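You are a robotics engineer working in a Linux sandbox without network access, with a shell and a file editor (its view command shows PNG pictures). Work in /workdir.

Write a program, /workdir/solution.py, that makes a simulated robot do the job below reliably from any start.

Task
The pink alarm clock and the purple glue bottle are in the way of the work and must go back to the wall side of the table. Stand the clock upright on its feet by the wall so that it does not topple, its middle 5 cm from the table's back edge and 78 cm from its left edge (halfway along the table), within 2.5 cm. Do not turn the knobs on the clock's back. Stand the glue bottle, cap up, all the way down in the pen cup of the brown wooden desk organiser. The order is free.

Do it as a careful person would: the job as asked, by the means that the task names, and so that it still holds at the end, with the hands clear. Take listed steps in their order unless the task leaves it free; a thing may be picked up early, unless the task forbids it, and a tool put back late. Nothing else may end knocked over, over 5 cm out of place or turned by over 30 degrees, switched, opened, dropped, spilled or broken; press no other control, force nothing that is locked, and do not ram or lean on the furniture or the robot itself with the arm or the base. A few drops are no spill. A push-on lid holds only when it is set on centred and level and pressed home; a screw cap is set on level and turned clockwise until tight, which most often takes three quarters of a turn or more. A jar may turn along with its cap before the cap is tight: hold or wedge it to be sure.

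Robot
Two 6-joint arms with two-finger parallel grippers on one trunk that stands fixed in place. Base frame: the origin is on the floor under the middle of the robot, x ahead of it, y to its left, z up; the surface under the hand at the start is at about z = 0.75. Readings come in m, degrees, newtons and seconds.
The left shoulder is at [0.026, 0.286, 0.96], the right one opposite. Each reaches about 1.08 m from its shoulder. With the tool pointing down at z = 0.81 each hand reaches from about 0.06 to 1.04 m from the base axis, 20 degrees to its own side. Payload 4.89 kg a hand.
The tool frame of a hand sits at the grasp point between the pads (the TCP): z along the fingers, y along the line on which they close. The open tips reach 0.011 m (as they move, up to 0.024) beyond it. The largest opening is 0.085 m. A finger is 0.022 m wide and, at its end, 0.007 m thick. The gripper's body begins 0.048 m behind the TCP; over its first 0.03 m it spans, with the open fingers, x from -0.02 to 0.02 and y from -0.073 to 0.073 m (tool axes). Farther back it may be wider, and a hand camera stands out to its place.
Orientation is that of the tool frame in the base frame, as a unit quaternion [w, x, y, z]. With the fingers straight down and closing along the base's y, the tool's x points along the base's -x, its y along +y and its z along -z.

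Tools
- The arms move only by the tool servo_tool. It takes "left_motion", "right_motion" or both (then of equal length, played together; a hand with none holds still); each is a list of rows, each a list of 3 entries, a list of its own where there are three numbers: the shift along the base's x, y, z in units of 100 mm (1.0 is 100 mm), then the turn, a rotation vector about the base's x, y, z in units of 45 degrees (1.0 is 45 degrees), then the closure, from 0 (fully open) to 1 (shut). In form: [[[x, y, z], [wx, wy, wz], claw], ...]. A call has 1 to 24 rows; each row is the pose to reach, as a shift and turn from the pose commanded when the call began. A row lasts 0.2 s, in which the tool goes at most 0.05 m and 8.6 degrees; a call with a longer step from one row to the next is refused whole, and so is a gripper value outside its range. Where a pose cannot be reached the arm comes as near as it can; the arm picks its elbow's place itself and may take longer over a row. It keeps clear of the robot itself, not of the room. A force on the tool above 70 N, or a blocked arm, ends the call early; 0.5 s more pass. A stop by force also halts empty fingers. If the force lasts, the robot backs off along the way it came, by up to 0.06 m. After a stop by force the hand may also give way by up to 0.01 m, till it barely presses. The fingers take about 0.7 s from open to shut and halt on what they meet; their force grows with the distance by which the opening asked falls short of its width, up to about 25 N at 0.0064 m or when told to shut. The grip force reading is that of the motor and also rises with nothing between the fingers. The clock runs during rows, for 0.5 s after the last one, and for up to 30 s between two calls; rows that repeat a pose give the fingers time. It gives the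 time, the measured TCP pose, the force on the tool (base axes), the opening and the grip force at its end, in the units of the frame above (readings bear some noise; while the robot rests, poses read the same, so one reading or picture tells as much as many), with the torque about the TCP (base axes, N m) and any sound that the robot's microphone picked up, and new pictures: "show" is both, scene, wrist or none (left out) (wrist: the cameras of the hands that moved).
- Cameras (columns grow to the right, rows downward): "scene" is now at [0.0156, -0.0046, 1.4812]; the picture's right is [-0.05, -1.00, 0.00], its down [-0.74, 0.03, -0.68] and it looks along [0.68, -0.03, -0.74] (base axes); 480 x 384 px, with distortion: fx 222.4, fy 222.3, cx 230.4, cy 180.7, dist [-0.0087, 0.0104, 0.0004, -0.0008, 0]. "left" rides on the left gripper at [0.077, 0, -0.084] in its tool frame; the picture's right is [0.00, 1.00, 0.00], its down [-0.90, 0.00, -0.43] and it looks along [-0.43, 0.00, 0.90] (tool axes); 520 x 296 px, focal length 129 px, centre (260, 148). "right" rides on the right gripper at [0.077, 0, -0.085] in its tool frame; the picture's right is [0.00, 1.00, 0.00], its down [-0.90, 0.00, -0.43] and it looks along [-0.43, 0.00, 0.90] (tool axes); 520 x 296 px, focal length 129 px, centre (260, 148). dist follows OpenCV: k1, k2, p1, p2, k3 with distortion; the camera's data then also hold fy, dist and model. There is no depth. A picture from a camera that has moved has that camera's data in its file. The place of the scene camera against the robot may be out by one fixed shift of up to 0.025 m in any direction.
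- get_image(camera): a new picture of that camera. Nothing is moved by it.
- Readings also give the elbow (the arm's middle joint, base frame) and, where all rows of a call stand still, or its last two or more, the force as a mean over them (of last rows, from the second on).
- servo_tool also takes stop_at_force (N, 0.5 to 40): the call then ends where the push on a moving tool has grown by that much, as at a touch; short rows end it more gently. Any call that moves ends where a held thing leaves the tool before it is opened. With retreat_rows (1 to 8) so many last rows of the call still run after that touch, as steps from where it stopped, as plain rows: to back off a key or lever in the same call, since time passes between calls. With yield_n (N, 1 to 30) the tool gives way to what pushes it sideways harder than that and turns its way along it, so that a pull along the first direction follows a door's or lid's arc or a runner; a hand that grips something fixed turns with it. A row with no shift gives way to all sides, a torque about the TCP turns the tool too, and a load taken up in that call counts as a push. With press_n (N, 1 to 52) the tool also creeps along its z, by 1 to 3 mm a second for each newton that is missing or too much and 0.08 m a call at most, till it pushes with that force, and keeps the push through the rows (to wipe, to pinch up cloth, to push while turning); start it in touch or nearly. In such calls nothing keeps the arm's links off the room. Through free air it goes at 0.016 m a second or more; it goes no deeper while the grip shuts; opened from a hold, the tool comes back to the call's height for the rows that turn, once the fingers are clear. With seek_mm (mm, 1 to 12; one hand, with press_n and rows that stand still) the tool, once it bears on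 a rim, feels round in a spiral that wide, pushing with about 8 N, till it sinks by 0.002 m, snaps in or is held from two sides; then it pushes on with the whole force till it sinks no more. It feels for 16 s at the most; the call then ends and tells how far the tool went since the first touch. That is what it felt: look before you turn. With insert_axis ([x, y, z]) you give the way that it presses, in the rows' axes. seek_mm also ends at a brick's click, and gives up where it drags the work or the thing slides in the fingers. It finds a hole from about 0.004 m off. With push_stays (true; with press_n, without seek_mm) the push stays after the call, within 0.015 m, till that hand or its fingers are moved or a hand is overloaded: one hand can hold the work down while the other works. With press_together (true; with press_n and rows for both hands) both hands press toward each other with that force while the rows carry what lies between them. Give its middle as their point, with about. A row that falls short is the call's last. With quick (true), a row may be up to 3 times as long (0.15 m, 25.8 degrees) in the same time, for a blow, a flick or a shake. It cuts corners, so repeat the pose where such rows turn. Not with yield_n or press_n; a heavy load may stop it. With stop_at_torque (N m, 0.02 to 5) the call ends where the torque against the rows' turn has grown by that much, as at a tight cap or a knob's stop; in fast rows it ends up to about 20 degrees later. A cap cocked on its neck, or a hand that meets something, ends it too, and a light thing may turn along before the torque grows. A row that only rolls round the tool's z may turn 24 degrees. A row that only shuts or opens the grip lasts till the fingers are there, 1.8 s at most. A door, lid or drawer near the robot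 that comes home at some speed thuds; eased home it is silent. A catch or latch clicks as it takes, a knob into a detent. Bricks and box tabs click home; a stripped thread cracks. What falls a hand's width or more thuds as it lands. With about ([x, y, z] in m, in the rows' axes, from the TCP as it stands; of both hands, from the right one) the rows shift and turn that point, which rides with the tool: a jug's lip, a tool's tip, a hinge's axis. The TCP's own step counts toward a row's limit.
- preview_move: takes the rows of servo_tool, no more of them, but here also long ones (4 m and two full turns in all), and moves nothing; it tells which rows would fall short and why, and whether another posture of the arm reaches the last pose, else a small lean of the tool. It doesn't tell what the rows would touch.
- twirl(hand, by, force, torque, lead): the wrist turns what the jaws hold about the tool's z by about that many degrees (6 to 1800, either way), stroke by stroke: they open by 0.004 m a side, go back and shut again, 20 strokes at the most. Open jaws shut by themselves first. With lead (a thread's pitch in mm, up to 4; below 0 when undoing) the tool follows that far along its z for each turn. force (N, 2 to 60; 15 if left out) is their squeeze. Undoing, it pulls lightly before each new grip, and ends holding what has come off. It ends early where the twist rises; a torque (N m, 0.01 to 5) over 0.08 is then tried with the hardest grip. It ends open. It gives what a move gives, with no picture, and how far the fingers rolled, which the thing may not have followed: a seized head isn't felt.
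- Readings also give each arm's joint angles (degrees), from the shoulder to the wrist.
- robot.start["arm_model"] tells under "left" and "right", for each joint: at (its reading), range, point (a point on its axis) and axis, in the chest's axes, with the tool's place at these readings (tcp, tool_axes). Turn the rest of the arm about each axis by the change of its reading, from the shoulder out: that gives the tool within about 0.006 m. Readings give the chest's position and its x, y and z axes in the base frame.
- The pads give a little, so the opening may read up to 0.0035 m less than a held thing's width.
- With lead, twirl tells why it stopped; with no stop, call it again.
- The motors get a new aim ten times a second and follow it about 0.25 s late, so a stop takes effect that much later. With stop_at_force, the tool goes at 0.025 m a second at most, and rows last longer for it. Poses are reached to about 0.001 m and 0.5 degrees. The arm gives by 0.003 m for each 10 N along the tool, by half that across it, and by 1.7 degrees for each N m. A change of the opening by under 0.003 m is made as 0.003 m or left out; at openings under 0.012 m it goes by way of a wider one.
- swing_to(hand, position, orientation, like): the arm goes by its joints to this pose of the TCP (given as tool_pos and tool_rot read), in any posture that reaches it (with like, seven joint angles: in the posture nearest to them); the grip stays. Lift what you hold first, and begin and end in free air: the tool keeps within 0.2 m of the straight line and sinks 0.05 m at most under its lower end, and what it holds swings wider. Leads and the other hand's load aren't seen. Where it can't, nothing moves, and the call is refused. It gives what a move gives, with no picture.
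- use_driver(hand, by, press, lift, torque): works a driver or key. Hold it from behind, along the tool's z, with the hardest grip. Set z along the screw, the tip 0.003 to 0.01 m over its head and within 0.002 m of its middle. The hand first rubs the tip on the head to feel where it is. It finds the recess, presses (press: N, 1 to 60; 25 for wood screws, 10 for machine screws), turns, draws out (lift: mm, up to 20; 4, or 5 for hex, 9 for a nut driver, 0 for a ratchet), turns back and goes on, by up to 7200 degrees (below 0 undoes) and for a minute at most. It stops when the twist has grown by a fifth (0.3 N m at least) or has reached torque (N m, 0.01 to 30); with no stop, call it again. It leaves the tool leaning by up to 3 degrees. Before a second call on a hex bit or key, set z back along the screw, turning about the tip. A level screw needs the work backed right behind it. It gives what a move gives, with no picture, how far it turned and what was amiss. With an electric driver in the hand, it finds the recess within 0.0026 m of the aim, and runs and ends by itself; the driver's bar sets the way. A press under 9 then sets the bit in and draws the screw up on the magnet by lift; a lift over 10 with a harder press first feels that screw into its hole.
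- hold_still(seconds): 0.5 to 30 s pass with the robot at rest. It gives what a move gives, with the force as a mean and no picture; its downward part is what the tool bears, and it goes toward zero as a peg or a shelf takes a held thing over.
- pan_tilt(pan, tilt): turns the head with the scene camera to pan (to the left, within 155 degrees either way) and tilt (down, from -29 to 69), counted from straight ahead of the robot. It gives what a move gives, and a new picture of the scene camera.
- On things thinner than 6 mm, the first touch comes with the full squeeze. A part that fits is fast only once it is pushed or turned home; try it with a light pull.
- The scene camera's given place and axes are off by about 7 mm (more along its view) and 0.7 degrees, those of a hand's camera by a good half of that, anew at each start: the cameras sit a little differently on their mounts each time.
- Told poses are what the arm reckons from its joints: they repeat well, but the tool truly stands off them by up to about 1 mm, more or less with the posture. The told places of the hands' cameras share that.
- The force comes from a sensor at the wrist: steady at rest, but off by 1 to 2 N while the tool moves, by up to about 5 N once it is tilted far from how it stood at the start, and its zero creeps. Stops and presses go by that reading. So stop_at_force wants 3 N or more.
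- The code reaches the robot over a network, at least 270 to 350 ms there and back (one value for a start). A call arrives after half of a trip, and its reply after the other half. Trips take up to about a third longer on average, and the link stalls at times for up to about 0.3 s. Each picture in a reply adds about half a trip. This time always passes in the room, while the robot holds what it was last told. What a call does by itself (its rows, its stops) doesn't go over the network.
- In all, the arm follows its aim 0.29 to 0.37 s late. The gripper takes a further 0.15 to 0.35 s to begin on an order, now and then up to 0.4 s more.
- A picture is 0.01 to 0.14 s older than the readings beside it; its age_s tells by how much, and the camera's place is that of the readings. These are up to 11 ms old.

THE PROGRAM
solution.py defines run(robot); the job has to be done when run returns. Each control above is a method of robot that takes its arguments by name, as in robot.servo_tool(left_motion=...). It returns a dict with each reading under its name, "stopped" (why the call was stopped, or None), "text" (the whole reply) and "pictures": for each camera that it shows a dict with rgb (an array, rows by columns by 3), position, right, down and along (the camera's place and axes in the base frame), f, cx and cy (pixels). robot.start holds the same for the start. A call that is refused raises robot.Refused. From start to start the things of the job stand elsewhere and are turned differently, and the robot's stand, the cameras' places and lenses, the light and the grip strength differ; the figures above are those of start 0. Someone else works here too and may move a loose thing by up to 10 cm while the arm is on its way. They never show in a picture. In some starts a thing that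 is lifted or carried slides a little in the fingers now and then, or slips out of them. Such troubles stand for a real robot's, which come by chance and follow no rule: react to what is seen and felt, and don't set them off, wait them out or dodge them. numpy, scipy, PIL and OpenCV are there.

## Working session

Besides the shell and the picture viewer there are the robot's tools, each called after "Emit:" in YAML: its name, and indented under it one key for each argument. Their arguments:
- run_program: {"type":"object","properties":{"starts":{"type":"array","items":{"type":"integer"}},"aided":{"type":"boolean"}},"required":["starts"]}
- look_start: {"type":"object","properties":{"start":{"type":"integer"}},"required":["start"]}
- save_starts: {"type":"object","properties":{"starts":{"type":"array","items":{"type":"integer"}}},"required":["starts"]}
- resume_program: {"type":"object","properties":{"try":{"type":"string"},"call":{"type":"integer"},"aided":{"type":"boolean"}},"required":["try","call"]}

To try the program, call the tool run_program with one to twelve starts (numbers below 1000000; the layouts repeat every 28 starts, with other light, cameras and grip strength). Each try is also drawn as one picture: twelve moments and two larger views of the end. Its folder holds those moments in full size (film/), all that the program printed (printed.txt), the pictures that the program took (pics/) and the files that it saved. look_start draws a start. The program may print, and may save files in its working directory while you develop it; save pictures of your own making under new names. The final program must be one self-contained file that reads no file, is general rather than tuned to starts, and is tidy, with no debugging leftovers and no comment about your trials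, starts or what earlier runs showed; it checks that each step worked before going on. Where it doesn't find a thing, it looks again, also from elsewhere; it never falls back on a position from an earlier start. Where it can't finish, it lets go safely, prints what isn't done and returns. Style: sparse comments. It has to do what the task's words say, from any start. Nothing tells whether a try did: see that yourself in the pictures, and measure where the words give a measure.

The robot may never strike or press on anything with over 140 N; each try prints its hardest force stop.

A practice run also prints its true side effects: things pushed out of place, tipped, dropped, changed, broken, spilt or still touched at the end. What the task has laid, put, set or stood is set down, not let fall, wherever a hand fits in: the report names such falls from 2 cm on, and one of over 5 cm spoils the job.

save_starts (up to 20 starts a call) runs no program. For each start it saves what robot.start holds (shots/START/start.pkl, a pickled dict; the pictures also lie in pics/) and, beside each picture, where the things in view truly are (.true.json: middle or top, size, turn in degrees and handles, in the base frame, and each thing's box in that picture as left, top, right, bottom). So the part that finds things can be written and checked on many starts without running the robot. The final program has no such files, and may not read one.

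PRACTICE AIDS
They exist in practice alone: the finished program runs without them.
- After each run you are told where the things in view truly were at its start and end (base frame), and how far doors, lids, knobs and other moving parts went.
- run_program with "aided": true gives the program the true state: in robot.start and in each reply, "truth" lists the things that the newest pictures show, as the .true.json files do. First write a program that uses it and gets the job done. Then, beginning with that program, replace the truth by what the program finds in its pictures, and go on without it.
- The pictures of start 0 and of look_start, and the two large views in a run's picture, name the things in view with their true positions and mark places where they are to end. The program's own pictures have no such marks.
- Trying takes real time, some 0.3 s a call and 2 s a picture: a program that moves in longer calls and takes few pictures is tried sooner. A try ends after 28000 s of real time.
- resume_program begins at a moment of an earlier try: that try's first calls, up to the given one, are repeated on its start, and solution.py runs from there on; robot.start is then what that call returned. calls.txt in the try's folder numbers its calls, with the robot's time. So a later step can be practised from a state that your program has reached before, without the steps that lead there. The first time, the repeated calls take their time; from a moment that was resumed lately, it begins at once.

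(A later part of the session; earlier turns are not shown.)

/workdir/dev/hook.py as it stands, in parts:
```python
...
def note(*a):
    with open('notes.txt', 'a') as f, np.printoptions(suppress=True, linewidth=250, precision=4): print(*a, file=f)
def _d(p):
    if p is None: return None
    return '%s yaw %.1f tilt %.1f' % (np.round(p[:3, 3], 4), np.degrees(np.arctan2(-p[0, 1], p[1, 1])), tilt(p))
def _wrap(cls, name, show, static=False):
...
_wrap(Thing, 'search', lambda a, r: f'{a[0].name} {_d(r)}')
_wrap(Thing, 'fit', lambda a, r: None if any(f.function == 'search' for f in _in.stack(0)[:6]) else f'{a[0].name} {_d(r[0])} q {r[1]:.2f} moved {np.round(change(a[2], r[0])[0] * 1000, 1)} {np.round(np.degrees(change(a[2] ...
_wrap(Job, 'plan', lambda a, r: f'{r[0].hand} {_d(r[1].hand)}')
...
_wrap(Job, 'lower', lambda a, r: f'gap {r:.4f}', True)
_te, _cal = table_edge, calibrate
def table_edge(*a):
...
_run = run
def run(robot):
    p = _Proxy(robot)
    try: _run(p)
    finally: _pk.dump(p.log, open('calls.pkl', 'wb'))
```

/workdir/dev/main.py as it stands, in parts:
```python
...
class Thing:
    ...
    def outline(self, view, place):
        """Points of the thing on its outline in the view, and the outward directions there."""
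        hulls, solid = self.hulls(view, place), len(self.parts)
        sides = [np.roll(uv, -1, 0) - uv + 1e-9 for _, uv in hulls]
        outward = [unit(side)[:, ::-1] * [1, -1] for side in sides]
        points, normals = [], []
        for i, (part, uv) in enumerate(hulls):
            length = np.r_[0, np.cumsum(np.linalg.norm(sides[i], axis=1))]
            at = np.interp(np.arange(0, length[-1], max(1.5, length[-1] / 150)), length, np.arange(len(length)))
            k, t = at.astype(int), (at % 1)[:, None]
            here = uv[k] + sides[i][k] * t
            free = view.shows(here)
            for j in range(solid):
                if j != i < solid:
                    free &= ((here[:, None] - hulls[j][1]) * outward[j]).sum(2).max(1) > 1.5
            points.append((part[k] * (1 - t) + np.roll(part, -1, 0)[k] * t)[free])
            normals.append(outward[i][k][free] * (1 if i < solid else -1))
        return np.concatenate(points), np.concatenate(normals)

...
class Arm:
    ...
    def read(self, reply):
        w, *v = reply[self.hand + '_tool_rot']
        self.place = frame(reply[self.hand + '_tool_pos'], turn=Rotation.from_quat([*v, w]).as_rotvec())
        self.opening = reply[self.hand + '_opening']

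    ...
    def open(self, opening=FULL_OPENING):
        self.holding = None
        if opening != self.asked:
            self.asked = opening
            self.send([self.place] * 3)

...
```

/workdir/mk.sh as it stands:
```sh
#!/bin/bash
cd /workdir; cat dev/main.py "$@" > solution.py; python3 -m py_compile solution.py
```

Emit:
run_program:
  starts: [0,2,9,14]

```text
start 0: the program ran to its end; ended at 142 s after 76 calls; force stops 0; side effects: none; picture: runs/030_start0/film.png
truly, at the start (base frame, m): alarm clock middle [0.51, -0.241, 0.821], turned -90.0 degrees; work table middle [0.648, -0.03, 0.375], turned -90.0 degrees; glue bottle middle [0.293, 0.082, 0.818], turned -15.0 degrees; organiser pen cup top [1.016, -0.284, 0.754], turned -90.0 degrees; flexible wire lead middle [0.591, -0.014, 0.754], turned 80.0 degrees; checker power switch middle [0.638, -0.447, 0.791], turned to -12.0 degrees (shut -12.0, open 12.0); stiff wire lead middle [0.79, 0.232, 0.769], turned -173.0 degrees; checker test key middle [0.638, -0.485, 0.794], slid to -0.0 (shut 0.0, open 0.003); stiff wire lead middle [0.791, 0.246, 0.765], turned 159.0 degrees; alarm switch middle [0.532, -0.236, 0.831], slid to 0.0 (shut 0.0, open 0.009); flexible wire lead middle [0.662, 0.312, 0.754], turned 26.0 degrees; stiff wire lead middle [0.745, 0.29, 0.77], turned -11.0 degrees; stiff wire lead middle [0.765, 0.271, 0.766], turned -35.0 degrees; clock time knob middle [0.533, -0.257, 0.813], turned to -0.0 degrees (shut 0.0, open 360.0); stiff wire lead middle [0.777, 0.286, 0.772], turned -168.0 degrees; stiff wire lead middle [0.757, 0.299, 0.77], turned -167.0 degrees
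truly, at the end (base frame, m): alarm clock middle [1.004, -0.026, 0.821], turned -90.0 degrees; work table middle [0.648, -0.03, 0.375], turned -90.0 degrees; glue bottle middle [1.016, -0.279, 0.822], turned 43.0 degrees; organiser pen cup top [1.016, -0.284, 0.754], turned -90.0 degrees
truly, parts that move: checker power switch turns from -12 (shut) to 12 (open) degrees: -12 at the start, -12 to -12 on the way, -12 at the end; checker test key slides from 0 (shut) to 3 (open) mm: -0 at the start, -0 to -0 on the way, -0 at the end; alarm switch slides from 0 (shut) to 9 (open) mm: 0 at the start, 0 to 0 on the way, 0 at the end; clock time knob turns from 0 (shut) to 360 (open) degrees: -0 at the start, -0 to -0 on the way, -0 at the end; clock alarm knob turns from 0 (shut) to 360 (open) degrees: -0 at the start, -0 to -0 on the way, -0 at the end; organiser upper drawer slides from 0 (shut) to 42 (open) mm: 0 at the start, 0 to 0 on the way, 0 at the end; organiser lower drawer slides from 0 (shut) to 42 (open) mm: 0 at the start, 0 to 0 on the way, 0 at the end

start 2: the program ran to its end; ended at 141 s after 75 calls; force stops 0; side effects: none; picture: runs/030_start2/film.png
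truly, at the start (base frame, m): alarm clock middle [0.46, -0.091, 0.821], turned -90.0 degrees; work table middle [0.599, 0.12, 0.375], turned -90.0 degrees; glue bottle middle [0.328, -0.082, 0.818], turned -136.0 degrees; organiser pen cup top [0.966, -0.134, 0.754], turned -90.0 degrees; checker test key middle [0.588, -0.335, 0.794], slid to -0.0 (shut 0.0, open 0.003); checker power switch middle [0.588, -0.297, 0.791], turned to -12.0 degrees (shut -12.0, open 12.0); clip checker middle [0.615, -0.335, 0.778], turned -90.0 degrees; flexible wire lead middle [0.691, -0.318, 0.754], turned 179.0 degrees; flexible wire lead middle [0.678, -0.312, 0.754], turned -178.0 degrees; flexible wire lead middle [0.704, -0.324, 0.754], turned 177.0 degrees; flexible wire lead middle [0.717, -0.33, 0.754], turned 175.0 degrees; smoky storage box middle [0.835, -0.415, 0.825], turned -90.0 degrees; flexible wire lead middle [0.73, -0.312, 0.754], turned 173.0 degrees; insulating tape roll middle [0.805, -0.407, 0.763], turned -90.0 degrees; insulating tape roll middle [0.8, -0.34, 0.763], turned -90.0 degrees; rework tray middle [0.503, -0.377, 0.763], turned -90.0 degrees
truly, at the end (base frame, m): alarm clock middle [0.958, 0.123, 0.821], turned -90.0 degrees; work table middle [0.599, 0.12, 0.375], turned -90.0 degrees; glue bottle middle [0.967, -0.13, 0.822], turned -89.0 degrees; organiser pen cup top [0.966, -0.134, 0.754], turned -90.0 degrees
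truly, parts that move: checker test key slides from 0 (shut) to 3 (open) mm: -0 at the start, -0 to -0 on the way, -0 at the end; checker power switch turns from -12 (shut) to 12 (open) degrees: -12 at the start, -12 to -12 on the way, -12 at the end; organiser upper drawer slides from 0 (shut) to 42 (open) mm: 0 at the start, 0 to 0.2 on the way, 0.2 at the end; organiser lower drawer slides from 0 (shut) to 42 (open) mm: 0 at the start, 0 to 0 on the way, 0 at the end

start 9: the program ran to its end; ended at 148 s after 75 calls; force stops 0; side effects: none; picture: runs/030_start9/film.png
truly, at the start (base frame, m): alarm clock middle [0.46, -0.091, 0.821], turned -90.0 degrees; work table middle [0.599, 0.12, 0.375], turned -90.0 degrees; glue bottle middle [0.365, 0.145, 0.818], turned 1.0 degrees; organiser pen cup top [0.966, -0.134, 0.754], turned -90.0 degrees; checker power switch middle [0.588, -0.297, 0.791], turned to -12.0 degrees (shut -12.0, open 12.0); checker test key middle [0.588, -0.335, 0.794], slid to -0.0 (shut 0.0, open 0.003); alarm switch middle [0.482, -0.086, 0.831], slid to 0.0 (shut 0.0, open 0.009); clip checker middle [0.615, -0.335, 0.778], turned -90.0 degrees; pass tray middle [0.503, -0.197, 0.763], turned -90.0 degrees; clock alarm knob middle [0.483, -0.075, 0.813], turned to -0.0 degrees (shut 0.0, open 360.0); flexible wire lead middle [0.678, -0.312, 0.754], turned -178.0 degrees; rework tray middle [0.503, -0.377, 0.763], turned -90.0 degrees; flexible wire lead middle [0.691, -0.318, 0.754], turned 179.0 degrees; flexible wire lead middle [0.612, 0.462, 0.754], turned 26.0 degrees; stiff wire lead middle [0.74, 0.382, 0.769], turned -173.0 degrees; glue bottle cap middle [0.365, 0.145, 0.88], turned 1.0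 degrees
truly, at the end (base frame, m): alarm clock middle [0.951, 0.122, 0.821], turned -91.0 degrees; work table middle [0.599, 0.12, 0.375], turned -90.0 degrees; glue bottle middle [0.966, -0.129, 0.822], turned -8.0 degrees; organiser pen cup top [0.966, -0.134, 0.754], turned -90.0 degrees
truly, parts that move: checker power switch turns from -12 (shut) to 12 (open) degrees: -12 at the start, -12 to -12 on the way, -12 at the end; checker test key slides from 0 (shut) to 3 (open) mm: -0 at the start, -0 to -0 on the way, -0 at the end; alarm switch slides from 0 (shut) to 9 (open) mm: 0 at the start, 0 to 0 on the way, 0 at the end; clock alarm knob turns from 0 (shut) to 360 (open) degrees: -0 at the start, -0 to -0 on the way, -0 at the end; organiser upper drawer slides from 0 (shut) to 42 (open) mm: 0 at the start, 0 to 0 on the way, 0 at the end; organiser lower drawer slides from 0 (shut) to 42 (open) mm: 0 at the start, 0 to 0 on the way, 0 at the end

start 14: the program crashed; ended at 61 s after 32 calls; force stops 0; side effects: glue bottle is still touched; picture: runs/030_start14/film.png
truly, at the start (base frame, m): alarm clock middle [0.46, -0.091, 0.821], turned -90.0 degrees; work table middle [0.599, 0.12, 0.375], turned -90.0 degrees; glue bottle middle [0.268, 0.275, 0.818], turned -103.0 degrees; organiser pen cup top [0.966, -0.134, 0.754], turned -90.0 degrees; checker power switch middle [0.588, -0.297, 0.791], turned to -12.0 degrees (shut -12.0, open 12.0); checker test key middle [0.588, -0.335, 0.794], slid to -0.0 (shut 0.0, open 0.003); flexible wire lead middle [0.678, -0.312, 0.754], turned -178.0 degrees; clip checker middle [0.615, -0.335, 0.778], turned -90.0 degrees; flexible wire lead middle [0.691, -0.318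, 0.754], turned 179.0 degrees; retainer clip middle [0.589, 0.219, 0.771], turned 23.0 degrees; flexible wire lead middle [0.73, -0.312, 0.754], turned 173.0 degrees; flexible wire lead middle [0.704, -0.324, 0.754], turned 177.0 degrees; flexible wire lead middle [0.717, -0.33, 0.754], turned 175.0 degrees; flexible wire lead middle [0.612, 0.462, 0.754], turned 26.0 degrees; retainer clip middle [0.594, 0.203, 0.767], turned -91.0 degrees; stiff wire lead middle [0.695, 0.44, 0.77], turned -11.0 degrees
truly, at the end (base frame, m): alarm clock middle [0.46, -0.091, 0.821], turned -90.0 degrees; work table middle [0.599, 0.12, 0.375], turned -90.0 degrees; glue bottle middle [0.966, -0.13, 0.977], turned 168.0 degrees; organiser pen cup top [0.966, -0.134, 0.754], turned -90.0 degrees; glue bottle cap middle [0.966, -0.131, 1.038], turned 168.0 degrees; pink marker middle [0.983, -0.15, 0.819], turned -90.0 degrees; ballpoint pen middle [0.946, -0.144, 0.82], turned -90.0 degrees; organiser upper drawer middle [0.963, -0.207, 0.812], slid to 0.0 (shut 0.0, open 0.042); desk organiser middle [0.966, -0.181, 0.796], turned -90.0 degrees; big bag of terminal locks middle [0.96, -0.006, 0.801]; organiser lower drawer middle [0.963, -0.207, 0.768], slid to 0.0 (shut 0.0, open 0.042); knotted bag of clips middle [0.867, -0.146, 0.765]; flexible wire lead middle [0.864, 0.039, 0.77], turned 176.0 degrees; small bag of terminal locks middle [0.776, -0.075, 0.759]; flexible wire lead middle [0.789, 0.052, 0.788], turned 156.0 degrees; flexible wire lead middle [0.772, 0.046, 0.785], turned 158.0 degrees
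truly, parts that move: checker power switch turns from -12 (shut) to 12 (open) degrees: -12 at the start, -12 to -12 on the way, -12 at the end; checker test key slides from 0 (shut) to 3 (open) mm: -0 at the start, -0 to -0 on the way, -0 at the end; organiser upper drawer slides from 0 (shut) to 42 (open) mm: 0 at the start, 0 to 0 on the way, 0 at the end; organiser lower drawer slides from 0 (shut) to 42 (open) mm: 0 at the start, 0 to 0 on the way, 0 at the end
Traceback (most recent call last):
  File "solution.py", line 919, in run
    try: _run(p)
         ~~~~^^^
  File "solution.py", line 863, in run
    job.attempt(job.put_bottle, 'standing the glue bottle in the pen cup')
    ~~~~~~~~~~~^^^^^^^^^^^^^^^^^^^^^^^^^^^^^^^^^^^^^^^^^^^^^^^^^^^^^^^^^^^
  File "solution.py", line 852, in attempt
    return step()
  File "solution.py", line 798, in put_bottle
    self.see_held(BOTTLE, arm, view)
    ~~~~~~~~~~~~~^^^^^^^^^^^^^^^^^^^
  File "solution.py", line 762, in see_held
    place = max((thing.fit([view], guess, LOOSE) for guess in guesses), key=lambda fit: fit[1])[0]
            ~~~^^^^^^^^^^^^^^^^^^^^^^^^^^^^^^^^^^^^^^^^^^^^^^^^^^^^^^^^^^^^^^^^^^^^^^^^^^^^^^^^
  File "solution.py", line 762, in <genexpr>
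    place = max((thing.fit([view], guess, LOOSE) for guess in guesses), key=lambda fit: fit[1])[0]
                 ~~~~~~~~~^^^^^^^^^^^^^^^^^^^^^^
  File "solution.py", line 879, in g
    try: r = f(*a, **k)
             ~^^^^^^^^^
  File "solution.py", line 281, in fit
    seen = [self.edges(view, place(x), reach) for view in views]
            ~~~~~~~~~~^^^^^^^^^^^^^^^^^^^^^^^
  File "solution.py", line 252, in edges
    points, normals = self.outline(view, place)
                      ~~~~~~~~~~~~^^^^^^^^^^^^^
  File "solution.py", line 241, in outline
    here = uv[k] + sides[i][k] * t
           ~~^^^
IndexError: index 40 is out of bounds for axis 0 with size 40
```

```bash
cd /workdir && python3 - <<'E'
s=open('dev/main.py').read()
old="""            at = np.interp(np.arange(0, length[-1], max(1.5, length[-1] / 150)), length, np.arange(len(length)))
"""
new="""            along = np.linspace(0, length[-1], int(np.clip(length[-1] / 1.5, 1, 150)), endpoint=False)
            at = np.interp(along, length, np.arange(len(length)))
"""
assert old in s
open('dev/main.py','w').write(s.replace(old,new))
E
./mk.sh dev/hook.py; cat runs/030_start0/printed.txt runs/030_start2/printed.txt runs/030_start9/printed.txt; cut -c1-170 runs/030_start0/notes.txt | awk '!/fit/ || (NR%6==0)' | head -150
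```

```text
1 servo left 2.8 [0.6497, 0.3006, 1.3001] [1.0, -0.6, -0.7] 0.0853  
2 servo right 5.2 [0.6498, -0.2998, 1.3002] [-1.0, 0.1, -0.7] 0.0853  
3 get_image {'camera': 'left'} 
   calibrate left 1.0
4 get_image {'camera': 'right'} 
   calibrate right 1.0
5 pan_tilt {'pan': 0, 'tilt': 47} 
   search the alarm clock [ 0.5045 -0.2479  0.811 ] yaw -0.5 tilt 0.0
7 servo right 11.8 [0.5044, -0.248, 0.9998] [0.0, -0.7, -0.1] 0.0853  
8 get_image {'camera': 'right'} 
   search the alarm clock [ 0.5072 -0.2407  0.811 ] yaw -3.7 tilt 0.0
9 servo right 15.5 [0.6506, -0.3003, 1.3006] [-1.2, -0.2, -0.8] 0.0853  
10 pan_tilt {'pan': 0, 'tilt': 47} 
   search the desk organiser [ 1.0144 -0.34    0.796 ] yaw -0.7 tilt 0.0
12 servo right 20.4 [0.8201, -0.3389, 0.9991] [-0.9, -0.2, 0.1] 0.0853  
13 get_image {'camera': 'right'} 
   search the desk organiser [ 1.0149 -0.3296  0.7958] yaw -0.0 tilt 0.0
   fit the glue bottle [ 1.0159 -0.2783  0.8218] yaw -15.0 tilt 0.0 q 0.02 moved [-0.  -0.2 -0. ] [-0. -0.  0.]
14 servo right 23.8 [0.6493, -0.3006, 1.3001] [-1.1, 0.1, -0.8] 0.0853  
15 pan_tilt {'pan': 0, 'tilt': 47} 
   search the glue bottle [0.2917 0.0777 0.818 ] yaw -0.5 tilt 0.0
17 servo right 30.4 [0.2921, 0.0772, 0.9998] [-0.2, -0.6, 0.2] 0.0853  
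18 get_image {'camera': 'right'} 
   search the glue bottle [0.292 0.082 0.818] yaw -0.3 tilt 0.0
   plan right [0.2895 0.0912 0.848 ] yaw -75.3 tilt 135.0
20 servo right 35.0 [0.283, 0.1148, 0.9985] [-1.2, -1.0, -1.6] 0.0853  
21 get_image {'camera': 'right'} 
   search the glue bottle [0.2924 0.0821 0.818 ] yaw 0.5 tilt 0.0
22 servo right 37.9 [0.2829, 0.1159, 0.9982] [-1.3, -1.3, -1.8] 0.0551  
23 servo right 39.6 [0.2831, 0.1147, 0.9077] [-1.4, -1.1, -1.5] 0.0551  
24 get_image {'camera': 'right'} 
25 servo right 41.4 [0.2832, 0.1158, 0.9079] [-1.5, -0.7, -1.6] 0.0551  
26 servo right 45.0 [0.2887, 0.0909, 0.8487] [-1.4, -1.2, -1.2] 0.0551  
27 get_image {'camera': 'right'} 
28 servo right 48.1 [0.2887, 0.0911, 0.8489] [-1.0, -1.3, -0.9] 0.0309  
29 servo right 49.8 [0.2896, 0.0915, 0.9314] [-1.5, -0.8, -2.8] 0.0309  
30 servo right 55.6 [1.0063, -0.2757, 1.0077] [-1.6, -0.1, -1.4] 0.0309  
31 get_image {'camera': 'right'} 
   fit the glue bottle [ 1.015  -0.2778  0.9758] yaw -13.6 tilt 1.3 q 0.89 moved [-0.5  0.4 -1.9] [ 0.4 -1.2  1.4]
   fit the glue bottle [ 1.0151 -0.2777  0.9753] yaw -11.4 tilt 1.8 q 0.87 moved [-0.4  0.5 13.7] [ 0.3 -1.7  3.6]
   search the desk organiser [ 1.0149 -0.3296  0.7963] yaw -0.0 tilt 0.1
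32 servo right 57.5 [1.0083, -0.2759, 0.9991] [-0.8, -0.2, -1.1] 0.0309  
33 servo right 63.4 [1.0086, -0.2761, 0.8832] [-0.9, -0.2, -1.5] 0.0309  
34 servo right 65.0 [1.0078, -0.2761, 0.8684] [-1.1, -0.3, -0.9] 0.0309  
35 servo right 66.9 [1.0078, -0.2763, 0.8683] [-1.1, -0.3, -0.5] 0.0388  
36 servo right 69.1 [0.9604, -0.2653, 0.9183] [-0.1, 0.2, -1.0] 0.0388  
37 servo right 71.4 [0.9604, -0.2652, 0.9186] [-0.3, 0.3, -1.0] 0.0853  
38 get_image {'camera': 'right'} 
39 servo right 73.5 [0.9605, -0.2653, 1.0] [-0.7, -0.3, -1.4] 0.0853  
40 servo right 76.7 [0.6497, -0.2998, 1.3001] [-0.4, 0.1, -0.7] 0.0853  
42 servo left 81.7 [0.7006, 0.7486, 1.0299] [0.5, 0.1, -1.0] 0.0853  
43 get_image {'camera': 'left'} 
   edge 1 0.749908216444325
45 servo left 88.5 [0.8506, -0.0281, 1.0008] [1.0, 0.5, -0.7] 0.0853  
46 get_image {'camera': 'left'} 
   edge 0 1.043035160761355
   clock_goal [ 0.99303516 -0.03009178  0.811     ]
47 servo left 93.4 [0.6496, 0.299, 1.2995] [0.4, -0.4, 0.0] 0.0853  
48 pan_tilt {'pan': 0, 'tilt': 47} 
   search the alarm clock [ 0.5047 -0.2476  0.811 ] yaw 2.6 tilt 0.0
50 servo right 98.5 [0.5042, -0.2477, 1.0001] [0.0, -0.7, 0.0] 0.0853  
51 get_image {'camera': 'right'} 
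   search the alarm clock [ 0.5028 -0.2405  0.8109] yaw -1.6 tilt 0.0
52 servo right 102.0 [0.6503, -0.2997, 1.3005] [-0.9, 0.1, -1.1] 0.0853  
53 preview ['left_motion'] left hand would fall short: row 19, 20 (row 19: joint 3 at its end (1 is at the shoulder); short by 0.012 m and 0.0 degrees; no clear postur
54 preview ['left_motion'] left hand would fall short: row 19, 20 (row 19: joint 3 at its end (1 is at the shoulder); short by 0.005 m and 0.0 degrees; no clear postur
   plan right [ 0.5058 -0.2406  0.8299] yaw -1.6 tilt 130.0
56 servo right 106.3 [0.4789, -0.2396, 0.977] [-1.0, 0.1, -0.1] 0.0853  
57 get_image {'camera': 'right'} 
   search the alarm clock [ 0.5089 -0.2407  0.8106] yaw 0.4 tilt 0.1
58 servo right 108.9 [0.485, -0.241, 0.8871] [-0.2, -0.1, -0.4] 0.0853  
59 get_image {'camera': 'right'} 
60 servo right 110.6 [0.4839, -0.2412, 0.8869] [-0.9, 0.3, -0.5] 0.0853  
61 servo right 114.2 [0.5105, -0.2404, 0.8307] [-1.0, 0.8, -0.7] 0.0853  
62 get_image {'camera': 'right'} 
63 servo right 116.9 [0.5103, -0.2406, 0.8309] [-1.3, 0.5, -0.2] 0.0823  
64 servo right 118.7 [0.5116, -0.2405, 0.9099] [-0.7, 0.1, -2.6] 0.0823  
65 servo right 122.8 [1.0042, -0.0249, 0.9104] [-1.2, 0.2, -2.1] 0.0823  
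66 get_image {'camera': 'right'} 
   fit the alarm clock [ 1.0027 -0.025   0.8895] yaw -0.6 tilt 1.7 q 0.75 moved [ 4.2 -0.1  5.5] [-1.7 -7.6 -0.8]
   fit the alarm clock [ 0.995  -0.0257  0.872 ] yaw 4.7 tilt 1.4 q 0.17 moved [-3.4 -0.8  3.9] [ 0.4 -7.   4.3]
67 servo right 125.0 [1.0042, -0.0254, 0.8914] [-0.6, 0.1, -2.0] 0.0823  
68 get_image {'camera': 'right'} 
   fit the alarm clock [ 1.0027 -0.0253  0.8691] yaw -1.7 tilt 12.5 q 0.68 moved [ 0.3 -0.   6.2] [-5.1 11.6 -2.1]
   fit the alarm clock [ 0.9947 -0.0258  0.8523] yaw 3.6 tilt 2.6 q 0.16 moved [-7.7 -0.5  5.4] [-1.4 -2.3  3.8]
69 servo right 127.2 [1.0043, -0.0251, 0.8759] [-0.4, 0.6, -2.0] 0.0823  
70 servo right 129.4 [1.0049, -0.0256, 0.8458] [-0.8, 0.0, -1.5] 0.0823  
71 servo right 132.0 [1.0049, -0.0257, 0.8314] [-1.2, 0.2, -0.5] 0.0823 stopped in row 9 (right hand): the force on the tool changed by as muc 
   lower gap 0.0002
72 servo right 133.6 [1.005, -0.0257, 0.8315] [-0.3, -0.1, -0.1] 0.0853  
73 servo right 135.8 [0.9514, -0.0252, 0.877] [-0.2, -0.1, -0.4] 0.0853  
74 get_image {'camera': 'right'} 
75 servo right 138.1 [0.9516, -0.0254, 1.0003] [-0.9, 0.2, -0.7] 0.0853  
76 servo right 141.8 [0.6499, -0.2999, 1.3] [-0.7, -0.2, 0.3] 0.0853  
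```

View /workdir/runs/030_start0/film.png

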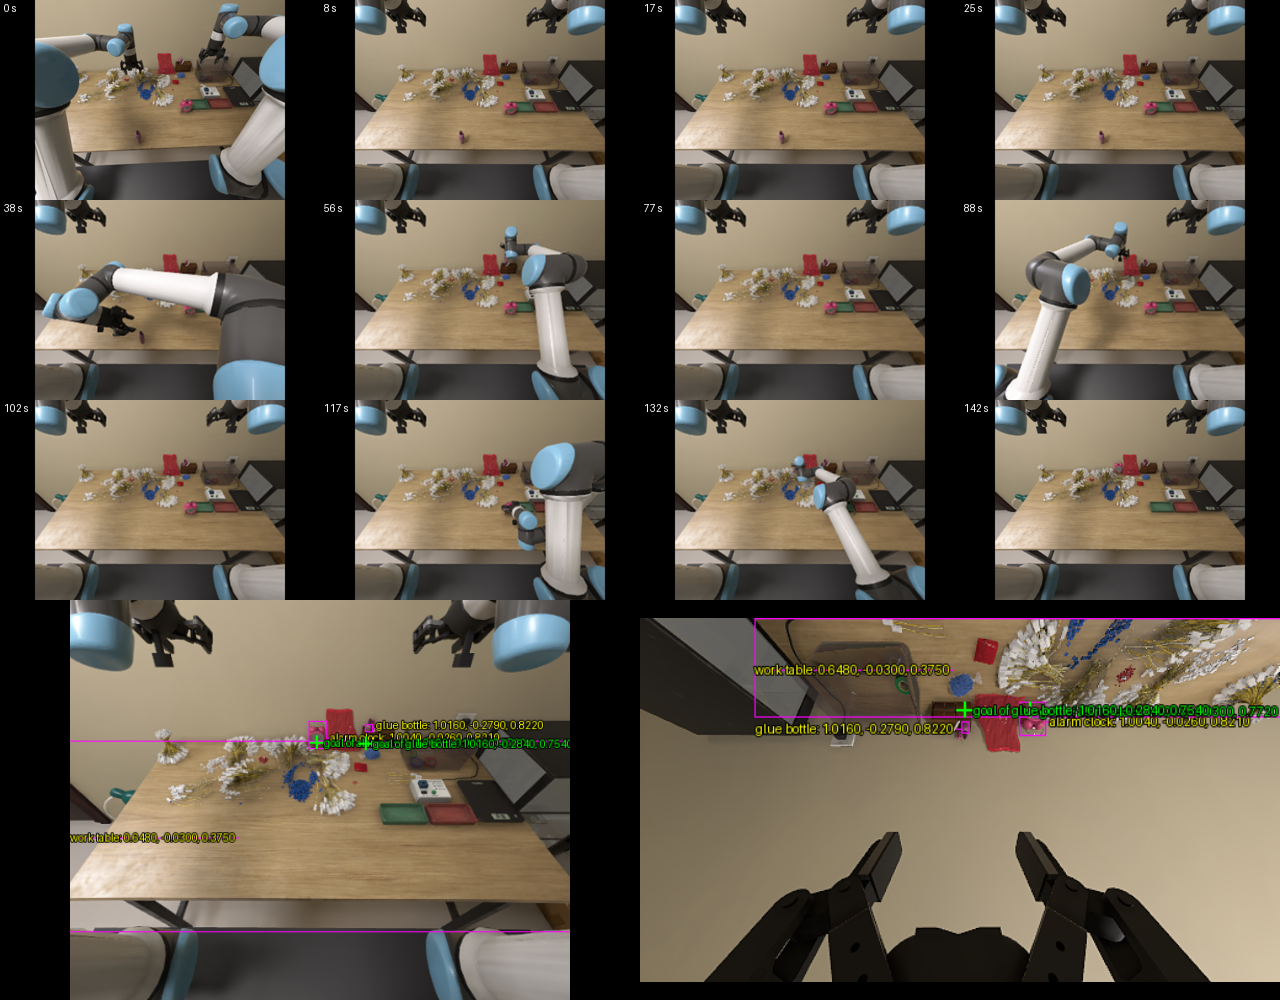

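```bash
cd /workdir && sed -n '/^66 get/,/^69 servo/p' runs/030_start0/notes.txt | cut -c1-150; python3 - <<'E'
s=open('dev/hook.py').read()
s=s.replace("any(f.function == 'search' for f in _in.stack(0)[:6])","any(f.function in ('search', 'see_held') for f in _in.stack(0)[:6])")
s=s.replace("_te, _cal =","_wrap(Job, 'see_held', lambda a, r: f'{a[0].name} {_d(a[1].place @ a[1].holding.held)} held {np.round(a[1].holding.held[:3, 3] * 1000, 1)}', True)\n_te, _cal =")
s=s.replace("def run(robot):\n","import builtins as _b\ndef print(*a, **k):\n    _b.print(*a, **k)\n    if 'file' not in k: note('PRINT', *a)\ndef run(robot):\n")
open('dev/hook.py','w').write(s)
E
./mk.sh dev/hook.py
```

```text
66 get_image {'camera': 'right'} 
   fit the alarm clock [ 1.0025 -0.0247  0.8899] yaw 0.9 tilt 1.3 q 0.78 moved [ 1.3  0.2 -1.5] [ 0.6 -0.8  0.6]
   fit the alarm clock [ 1.0025 -0.0247  0.89  ] yaw 0.7 tilt 1.5 q 0.78 moved [-1.6  0.1 -1.2] [0.6 7.5 0.5]
   fit the alarm clock [ 1.0026 -0.0247  0.8899] yaw 0.9 tilt 0.9 q 0.80 moved [ 4.1  0.2 -2.2] [ 0.5 -9.1  0.5]
   fit the alarm clock [ 1.0026 -0.0249  0.8897] yaw -0.3 tilt 0.6 q 0.76 moved [ 1.4 -0.   6.3] [-0.8  0.2 -0.6]
   fit the alarm clock [ 1.0029 -0.0247  0.8892] yaw -3.3 tilt 2.8 q 0.69 moved [-1.2  0.2  6.1] [ 0.   6.  -3.6]
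   fit the alarm clock [ 1.0027 -0.025   0.8895] yaw -0.6 tilt 1.7 q 0.75 moved [ 4.2 -0.1  5.5] [-1.7 -7.6 -0.8]
   fit the alarm clock [ 1.0032 -0.0249  0.8827] yaw 0.7 tilt 22.2 q 0.28 moved [ 2.  -0.   7.3] [ 0.2 22.3  0.5]
   fit the alarm clock [ 1.0133 -0.0242  0.8796] yaw -2.9 tilt 17.5 q 0.29 moved [9.2 0.6 4.4] [ 0.8 -8.7 -3.4]
   fit the alarm clock [ 0.9996 -0.0248  0.8843] yaw -1.0 tilt 28.1 q 0.52 moved [1.2 0.  8.2] [-1.2 19.7 -1.5]
   fit the alarm clock [ 0.9964 -0.0259  0.8715] yaw 6.6 tilt 3.9 q 0.16 moved [-4.9 -1.   4.1] [-0.4 -3.7  6.2]
   fit the alarm clock [ 1.0051 -0.0257  0.875 ] yaw -12.2 tilt 18.1 q 0.19 moved [ 0.9 -0.9  7.8] [ -2.8  -9.  -12.4]
   fit the alarm clock [ 0.995  -0.0257  0.872 ] yaw 4.7 tilt 1.4 q 0.17 moved [-3.4 -0.8  3.9] [ 0.4 -7.   4.3]
67 servo right 125.0 [1.0042, -0.0254, 0.8914] [-0.6, 0.1, -2.0] 0.0823  
68 get_image {'camera': 'right'} 
   fit the alarm clock [ 1.0017 -0.025   0.8712] yaw -0.7 tilt 0.4 q 0.77 moved [-0.7  0.3  0.3] [ 0.  -0.3 -0.6]
   fit the alarm clock [ 1.0017 -0.025   0.8712] yaw -0.7 tilt 0.5 q 0.77 moved [-3.7  0.4  0.3] [ 0.2  8.2 -0.6]
   fit the alarm clock [ 1.0017 -0.025   0.8712] yaw -0.7 tilt 0.3 q 0.78 moved [ 2.4  0.3 -0.3] [-0.1 -8.8 -0.5]
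   fit the alarm clock [ 1.0027 -0.0253  0.8691] yaw -1.7 tilt 12.5 q 0.68 moved [ 0.3 -0.   6.2] [-5.1 11.6 -2.1]
   fit the alarm clock [ 1.011  -0.0225  0.8639] yaw -10.0 tilt 9.9 q 0.32 moved [5.6 2.8 1.1] [ 4.  -0.7 -9.9]
   fit the alarm clock [ 1.0023 -0.0253  0.8687] yaw -1.7 tilt 14.4 q 0.66 moved [ 2.9 -0.   5.3] [-2.6  5.7 -1.5]
   fit the alarm clock [ 1.0122 -0.025   0.8608] yaw -2.5 tilt 3.7 q 0.31 moved [9.8 0.3 5.9] [-0.2 -3.7 -2.3]
   fit the alarm clock [ 1.0127 -0.0247  0.8605] yaw -3.5 tilt 17.4 q 0.27 moved [7.2 0.7 5.6] [ 0.4 -8.8 -3.4]
   fit the alarm clock [ 0.9991 -0.0252  0.8651] yaw -1.0 tilt 29.5 q 0.51 moved [-0.2  0.1  9.7] [ 0.4 21.  -0.7]
   fit the alarm clock [ 0.9947 -0.0258  0.8523] yaw 3.6 tilt 2.6 q 0.16 moved [-7.7 -0.5  5.4] [-1.4 -2.3  3.8]
   fit the alarm clock [ 1.0126 -0.0254  0.8597] yaw -1.9 tilt 20.4 q 0.32 moved [ 7.1 -0.  12.9] [ -2.2 -11.6  -1.6]
   fit the alarm clock [ 0.995  -0.0265  0.8531] yaw -0.5 tilt 5.2 q 0.16 moved [-4.3 -1.3  5.7] [-5.4 -7.6  0.1]
69 servo right 127.2 [1.0043, -0.0251, 0.8759] [-0.4, 0.6, -2.0] 0.0823  
```

Emit:
run_program:
  starts: [14,3,5,6,8,11,13,17]

```text
start 14: the program ran to its end; ended at 261 s after 136 calls; force stops 0; side effects: none; picture: runs/031_start14/film.png
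truly, at the start (base frame, m): alarm clock middle [0.46, -0.091, 0.821], turned -90.0 degrees; work table middle [0.599, 0.12, 0.375], turned -90.0 degrees; glue bottle middle [0.268, 0.275, 0.818], turned -103.0 degrees; organiser pen cup top [0.966, -0.134, 0.754], turned -90.0 degrees; checker power switch middle [0.588, -0.297, 0.791], turned to -12.0 degrees (shut -12.0, open 12.0); checker test key middle [0.588, -0.335, 0.794], slid to -0.0 (shut 0.0, open 0.003); flexible wire lead middle [0.678, -0.312, 0.754], turned -178.0 degrees; clip checker middle [0.615, -0.335, 0.778], turned -90.0 degrees; flexible wire lead middle [0.691, -0.318, 0.754], turned 179.0 degrees; retainer clip middle [0.589, 0.219, 0.771], turned 23.0 degrees; flexible wire lead middle [0.73, -0.312, 0.754], turned 173.0 degrees; flexible wire lead middle [0.704, -0.324, 0.754], turned 177.0 degrees; flexible wire lead middle [0.717, -0.33, 0.754], turned 175.0 degrees; flexible wire lead middle [0.612, 0.462, 0.754], turned 26.0 degrees; retainer clip middle [0.594, 0.203, 0.767], turned -91.0 degrees; stiff wire lead middle [0.695, 0.44, 0.77], turned -11.0 degrees
truly, at the end (base frame, m): alarm clock middle [0.954, 0.123, 0.821], turned -90.0 degrees; work table middle [0.599, 0.12, 0.375], turned -90.0 degrees; glue bottle middle [0.97, -0.128, 0.822], turned 178.0 degrees; organiser pen cup top [0.966, -0.134, 0.754], turned -90.0 degrees
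truly, parts that move: checker power switch turns from -12 (shut) to 12 (open) degrees: -12 at the start, -12 to -12 on the way, -12 at the end; checker test key slides from 0 (shut) to 3 (open) mm: -0 at the start, -0 to -0 on the way, -0 at the end; organiser upper drawer slides from 0 (shut) to 42 (open) mm: 0 at the start, 0 to 1.5 on the way, 1.5 at the end; organiser lower drawer slides from 0 (shut) to 42 (open) mm: 0 at the start, 0 to 0 on the way, 0 at the end
standing the alarm clock by the wall: it slipped out of the fingers
standing the alarm clock by the wall: it slipped out of the fingers
standing the alarm clock by the wall: it slipped out of the fingers

start 3: the program ran to its end; ended at 220 s after 117 calls; force stops 0; side effects: none; picture: runs/031_start3/film.png
truly, at the start (base frame, m): alarm clock middle [0.46, -0.141, 0.821], turned -90.0 degrees; work table middle [0.599, 0.07, 0.375], turned -90.0 degrees; glue bottle middle [0.423, 0.136, 0.818], turned 127.0 degrees; organiser pen cup top [0.966, -0.184, 0.754], turned -90.0 degrees; checker power switch middle [0.588, -0.347, 0.791], turned to -12.0 degrees (shut -12.0, open 12.0); checker test key middle [0.588, -0.385, 0.794], slid to -0.0 (shut 0.0, open 0.003); alarm switch middle [0.482, -0.136, 0.831], slid to 0.0 (shut 0.0, open 0.009); clock time knob middle [0.483, -0.157, 0.813], turned to -0.0 degrees (shut 0.0, open 360.0); clip checker middle [0.615, -0.385, 0.778], turned -90.0 degrees; pass tray middle [0.503, -0.247, 0.763], turned -90.0 degrees; clock alarm knob middle [0.483, -0.125, 0.813], turned to -0.0 degrees (shut 0.0, open 360.0); flexible wire lead middle [0.678, -0.362, 0.754], turned -178.0 degrees; flexible wire lead middle [0.691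, -0.368, 0.754], turned 179.0 degrees; flexible wire lead middle [0.704, -0.374, 0.754], turned 177.0 degrees; flexible wire lead middle [0.73, -0.362, 0.754], turned 173.0 degrees; flexible wire lead middle [0.717, -0.38, 0.754], turned 175.0 degrees
truly, at the end (base frame, m): alarm clock middle [0.953, 0.073, 0.821], turned -91.0 degrees; work table middle [0.599, 0.07, 0.375], turned -90.0 degrees; glue bottle middle [0.966, -0.178, 0.822], turned 121.0 degrees; organiser pen cup top [0.966, -0.184, 0.754], turned -90.0 degrees
truly, parts that move: checker power switch turns from -12 (shut) to 12 (open) degrees: -12 at the start, -12 to -12 on the way, -12 at the end; checker test key slides from 0 (shut) to 3 (open) mm: -0 at the start, -0 to -0 on the way, -0 at the end; alarm switch slides from 0 (shut) to 9 (open) mm: 0 at the start, 0 to 0 on the way, 0 at the end; clock time knob turns from 0 (shut) to 360 (open) degrees: -0 at the start, -0 to -0 on the way, -0 at the end; clock alarm knob turns from 0 (shut) to 360 (open) degrees: -0 at the start, -0 to -0 on the way, -0 at the end; organiser upper drawer slides from 0 (shut) to 42 (open) mm: 0 at the start, 0 to 1.1 on the way, 1.1 at the end; organiser lower drawer slides from 0 (shut) to 42 (open) mm: 0 at the start, 0 to 0 on the way, 0 at the end
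standing the alarm clock by the wall: it slipped out of the fingers
standing the alarm clock by the wall: it slipped out of the fingers

start 5: the program ran to its end; ended at 191 s after 101 calls; force stops 0; side effects: none; picture: runs/031_start5/film.png
truly, at the start (base frame, m): alarm clock middle [0.46, -0.091, 0.821], turned -90.0 degrees; work table middle [0.599, 0.12, 0.375], turned -90.0 degrees; glue bottle middle [0.27, -0.063, 0.818], turned 150.0 degrees; organiser pen cup top [0.966, -0.134, 0.754], turned -90.0 degrees; checker test key middle [0.588, -0.335, 0.794], slid to -0.0 (shut 0.0, open 0.003); checker power switch middle [0.588, -0.297, 0.791], turned to -12.0 degrees (shut -12.0, open 12.0); clip checker middle [0.615, -0.335, 0.778], turned -90.0 degrees; flexible wire lead middle [0.678, -0.312, 0.754], turned -178.0 degrees; flexible wire lead middle [0.691, -0.318, 0.754], turned 179.0 degrees; flexible wire lead middle [0.704, -0.324, 0.754], turned 177.0 degrees; flexible wire lead middle [0.717, -0.33, 0.754], turned 175.0 degrees; flexible wire lead middle [0.731, -0.312, 0.754], turned 173.0 degrees; smoky storage box middle [0.835, -0.415, 0.825], turned -90.0 degrees; insulating tape roll middle [0.8, -0.34, 0.763], turned -90.0 degrees; insulating tape roll middle [0.805, -0.407, 0.763], turned -90.0 degrees; rework tray middle [0.503, -0.377, 0.763], turned -90.0 degrees
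truly, at the end (base frame, m): alarm clock middle [0.955, 0.123, 0.821], turned -91.0 degrees; work table middle [0.599, 0.12, 0.375], turned -90.0 degrees; glue bottle middle [0.967, -0.128, 0.822], turned -32.0 degrees; organiser pen cup top [0.966, -0.134, 0.754], turned -90.0 degrees
truly, parts that move: checker test key slides from 0 (shut) to 3 (open) mm: -0 at the start, -0 to -0 on the way, -0 at the end; checker power switch turns from -12 (shut) to 12 (open) degrees: -12 at the start, -12 to -12 on the way, -12 at the end; organiser upper drawer slides from 0 (shut) to 42 (open) mm: 0 at the start, 0 to 0 on the way, 0 at the end; organiser lower drawer slides from 0 (shut) to 42 (open) mm: 0 at the start, 0 to 0 on the way, 0 at the end
standing the glue bottle in the pen cup: it slipped out of the fingers

start 6: the program ran to its end; ended at 147 s after 78 calls; force stops 0; side effects: none; picture: runs/031_start6/film.png
truly, at the start (base frame, m): alarm clock middle [0.46, -0.091, 0.821], turned -90.0 degrees; work table middle [0.599, 0.12, 0.375], turned -90.0 degrees; glue bottle middle [0.276, 0.215, 0.818], turned 32.0 degrees; organiser pen cup top [0.966, -0.134, 0.754], turned -90.0 degrees; stiff wire lead middle [0.74, 0.382, 0.769], turned -173.0 degrees; stiff wire lead middle [0.741, 0.396, 0.765], turned 159.0 degrees; stiff wire lead middle [0.695, 0.44, 0.77], turned -11.0 degrees; stiff wire lead middle [0.715, 0.421, 0.766], turned -35.0 degrees; stiff wire lead middle [0.727, 0.436, 0.772], turned -168.0 degrees; stiff wire lead middle [0.707, 0.449, 0.77], turned -167.0 degrees; stiff wire lead middle [0.694, 0.466, 0.775], turned -179.0 degrees; stiff wire lead middle [0.714, 0.438, 0.762], turned 31.0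 degrees; stiff wire lead middle [0.695, 0.45, 0.764], turned 18.0 degrees; stiff wire lead middle [0.677, 0.453, 0.763], turned 20.0 degrees; stiff wire lead middle [0.732, 0.453, 0.767], turned -10.0 degrees; stiff wire lead middle [0.745, 0.424, 0.761], turned 7.0 degrees
truly, at the end (base frame, m): alarm clock middle [0.953, 0.123, 0.821], turned -88.0 degrees; work table middle [0.599, 0.12, 0.375], turned -90.0 degrees; glue bottle middle [0.966, -0.128, 0.822], turned -59.0 degrees; organiser pen cup top [0.966, -0.134, 0.754], turned -90.0 degrees
truly, parts that move: checker power switch turns from -12 (shut) to 12 (open) degrees: -12 at the start, -12 to -12 on the way, -12 at the end; checker test key slides from 0 (shut) to 3 (open) mm: -0 at the start, -0 to -0 on the way, -0 at the end; organiser upper drawer slides from 0 (shut) to 42 (open) mm: 0 at the start, 0 to 1.1 on the way, 1.1 at the end; organiser lower drawer slides from 0 (shut) to 42 (open) mm: 0 at the start, 0 to 0 on the way, 0 at the end

start 8: the program ran to its end; ended at 150 s after 81 calls; force stops 0; side effects: none; picture: runs/031_start8/film.png
truly, at the start (base frame, m): alarm clock middle [0.46, -0.291, 0.821], turned -90.0 degrees; work table middle [0.599, -0.08, 0.375], turned -90.0 degrees; glue bottle middle [0.314, 0.107, 0.818], turned -147.0 degrees; organiser pen cup top [0.966, -0.334, 0.754], turned -90.0 degrees; pass tray middle [0.503, -0.397, 0.763], turned -90.0 degrees; flexible wire lead middle [0.575, -0.19, 0.783], turned 122.0 degrees; glue bottle cap middle [0.314, 0.107, 0.88], turned -147.0 degrees; checker power switch middle [0.588, -0.497, 0.791], turned to -12.0 degrees (shut -12.0, open 12.0); flexible wire lead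 middle [0.601, -0.19, 0.775], turned 135.0 degrees; checker test key middle [0.588, -0.535, 0.794], slid to -0.0 (shut 0.0, open 0.003); banded lead hank middle [0.611, -0.158, 0.769], turned -90.0 degrees; clip checker middle [0.615, -0.535, 0.778], turned -90.0 degrees; flexible wire lead middle [0.541, -0.063, 0.754], turned 80.0 degrees; flexible wire lead middle [0.612, 0.262, 0.754], turned 26.0 degrees; rework tray middle [0.503, -0.577, 0.763], turned -90.0 degrees; stiff wire lead middle [0.695, 0.24, 0.77], turned -11.0 degrees
truly, at the end (base frame, m): alarm clock middle [0.962, -0.077, 0.821], turned -88.0 degrees; work table middle [0.599, -0.08, 0.375], turned -90.0 degrees; glue bottle middle [0.967, -0.329, 0.822], turned -113.0 degrees; organiser pen cup top [0.966, -0.334, 0.754], turned -90.0 degrees
truly, parts that move: checker power switch turns from -12 (shut) to 12 (open) degrees: -12 at the start, -12 to -12 on the way, -12 at the end; checker test key slides from 0 (shut) to 3 (open) mm: -0 at the start, -0 to -0 on the way, -0 at the end; organiser upper drawer slides from 0 (shut) to 42 (open) mm: 0 at the start, 0 to 1.4 on the way, 1.4 at the end; organiser lower drawer slides from 0 (shut) to 42 (open) mm: 0 at the start, 0 to 0 on the way, 0 at the end

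start 11: the program ran to its end; ended at 140 s after 74 calls; force stops 0; side effects: none; picture: runs/031_start11/film.png
truly, at the start (base frame, m): alarm clock middle [0.46, -0.091, 0.821], turned -90.0 degrees; work table middle [0.599, 0.12, 0.375], turned -90.0 degrees; glue bottle middle [0.276, 0.018, 0.818], turned -176.0 degrees; organiser pen cup top [0.966, -0.134, 0.754], turned -90.0 degrees; checker power switch middle [0.588, -0.297, 0.791], turned to -12.0 degrees (shut -12.0, open 12.0); clock time knob middle [0.483, -0.107, 0.813], turned to -0.0 degrees (shut 0.0, open 360.0); checker test key middle [0.588, -0.335, 0.794], slid to -0.0 (shut 0.0, open 0.003); pass tray middle [0.503, -0.197, 0.763], turned -90.0 degrees; flexible wire lead middle [0.541, 0.136, 0.754], turned 80.0 degrees; clip checker middle [0.615, -0.335, 0.778], turned -90.0 degrees; flexible wire lead middle [0.678, -0.312, 0.754], turned -178.0 degrees; banded lead hank middle [0.611, 0.042, 0.769], turned -90.0 degrees; flexible wire lead middle [0.691, -0.318, 0.754], turned 179.0 degrees; flexible wire lead middle [0.575, 0.01, 0.783], turned 122.0 degrees; rework tray middle [0.503, -0.377, 0.763], turned -90.0 degrees; flexible wire lead middle [0.704, -0.324, 0.754], turned 177.0 degrees
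truly, at the end (base frame, m): alarm clock middle [0.955, 0.124, 0.821], turned -90.0 degrees; work table middle [0.599, 0.12, 0.375], turned -90.0 degrees; glue bottle middle [0.967, -0.13, 0.822], turned -120.0 degrees; organiser pen cup top [0.966, -0.134, 0.754], turned -90.0 degrees
truly, parts that move: checker power switch turns from -12 (shut) to 12 (open) degrees: -12 at the start, -12 to -12 on the way, -12 at the end; clock time knob turns from 0 (shut) to 360 (open) degrees: -0 at the start, -0 to -0 on the way, -0 at the end; checker test key slides from 0 (shut) to 3 (open) mm: -0 at the start, -0 to -0 on the way, -0 at the end; organiser upper drawer slides from 0 (shut) to 42 (open) mm: 0 at the start, 0 to 0 on the way, 0 at the end; organiser lower drawer slides from 0 (shut) to 42 (open) mm: 0 at the start, 0 to 0 on the way, 0 at the end

start 13: the program ran to its end; ended at 145 s after 75 calls; force stops 0; side effects: none; picture: runs/031_start13/film.png
truly, at the start (base frame, m): alarm clock middle [0.46, -0.041, 0.821], turned -90.0 degrees; work table middle [0.599, 0.17, 0.375], turned -90.0 degrees; glue bottle middle [0.344, 0.128, 0.818], turned -110.0 degrees; organiser pen cup top [0.966, -0.084, 0.754], turned -90.0 degrees; checker test key middle [0.588, -0.285, 0.794], slid to -0.0 (shut 0.0, open 0.003); checker power switch middle [0.588, -0.247, 0.791], turned to -12.0 degrees (shut -12.0, open 12.0); clip checker middle [0.615, -0.285, 0.778], turned -90.0 degrees; flexible wire lead middle [0.678, -0.262, 0.754], turned -178.0 degrees; flexible wire lead middle [0.691, -0.268, 0.754], turned 179.0 degrees; flexible wire lead middle [0.704, -0.274, 0.754], turned 177.0 degrees; flexible wire lead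 middle [0.717, -0.28, 0.754], turned 175.0 degrees; flexible wire lead middle [0.73, -0.262, 0.754], turned 173.0 degrees; insulating tape roll middle [0.8, -0.29, 0.763], turned -90.0 degrees; smoky storage box middle [0.835, -0.365, 0.825], turned -90.0 degrees; insulating tape roll middle [0.805, -0.357, 0.763], turned -90.0 degrees; rework tray middle [0.503, -0.327, 0.763], turned -90.0 degrees
truly, at the end (base frame, m): alarm clock middle [0.955, 0.174, 0.821], turned -90.0 degrees; work table middle [0.599, 0.17, 0.375], turned -90.0 degrees; glue bottle middle [0.967, -0.08, 0.822], turned 178.0 degrees; organiser pen cup top [0.966, -0.084, 0.754], turned -90.0 degrees
truly, parts that move: checker test key slides from 0 (shut) to 3 (open) mm: -0 at the start, -0 to -0 on the way, -0 at the end; checker power switch turns from -12 (shut) to 12 (open) degrees: -12 at the start, -12 to -12 on the way, -12 at the end; organiser upper drawer slides from 0 (shut) to 42 (open) mm: 0 at the start, 0 to 0 on the way, 0 at the end; organiser lower drawer slides from 0 (shut) to 42 (open) mm: 0 at the start, 0 to 0 on the way, 0 at the end

start 17: the program ran to its end; ended at 167 s after 83 calls; force stops 0; side effects: none; picture: runs/031_start17/film.png
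truly, at the start (base frame, m): alarm clock middle [0.46, -0.041, 0.821], turned -90.0 degrees; work table middle [0.599, 0.17, 0.375], turned -90.0 degrees; glue bottle middle [0.431, 0.284, 0.818], turned 139.0 degrees; organiser pen cup top [0.966, -0.084, 0.754], turned -90.0 degrees; glue bottle cap middle [0.431, 0.284, 0.88], turned 139.0 degrees; checker power switch middle [0.588, -0.247, 0.791], turned to -12.0 degrees (shut -12.0, open 12.0); checker test key middle [0.588, -0.285, 0.794], slid to -0.0 (shut 0.0, open 0.003); flexible wire lead middle [0.678, -0.262, 0.754], turned -178.0 degrees; flexible wire lead middle [0.691, -0.268, 0.754], turned 179.0 degrees; clip checker middle [0.615, -0.285, 0.778], turned -90.0 degrees; flexible wire lead middle [0.73, -0.262, 0.754], turned 173.0 degrees; flexible wire lead middle [0.704, -0.274, 0.754], turned 177.0 degrees; flexible wire lead middle [0.717, -0.28, 0.754], turned 175.0 degrees; insulating tape roll middle [0.8, -0.29, 0.763], turned -90.0 degrees; retainer clip middle [0.589, 0.269, 0.771], turned 23.0 degrees; retainer clip middle [0.594, 0.253, 0.767], turned -91.0 degrees
truly, at the end (base frame, m): alarm clock middle [0.957, 0.175, 0.821], turned -88.0 degrees; work table middle [0.599, 0.17, 0.375], turned -90.0 degrees; glue bottle middle [0.966, -0.083, 0.822], turned 92.0 degrees; organiser pen cup top [0.966, -0.084, 0.754], turned -90.0 degrees
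truly, parts that move: checker power switch turns from -12 (shut) to 12 (open) degrees: -12 at the start, -12 to -12 on the way, -12 at the end; checker test key slides from 0 (shut) to 3 (open) mm: -0 at the start, -0 to -0 on the way, -0 at the end; organiser upper drawer slides from 0 (shut) to 42 (open) mm: 0 at the start, 0 to 0 on the way, 0 at the end; organiser lower drawer slides from 0 (shut) to 42 (open) mm: 0 at the start, 0 to 0 on the way, 0 at the end
```

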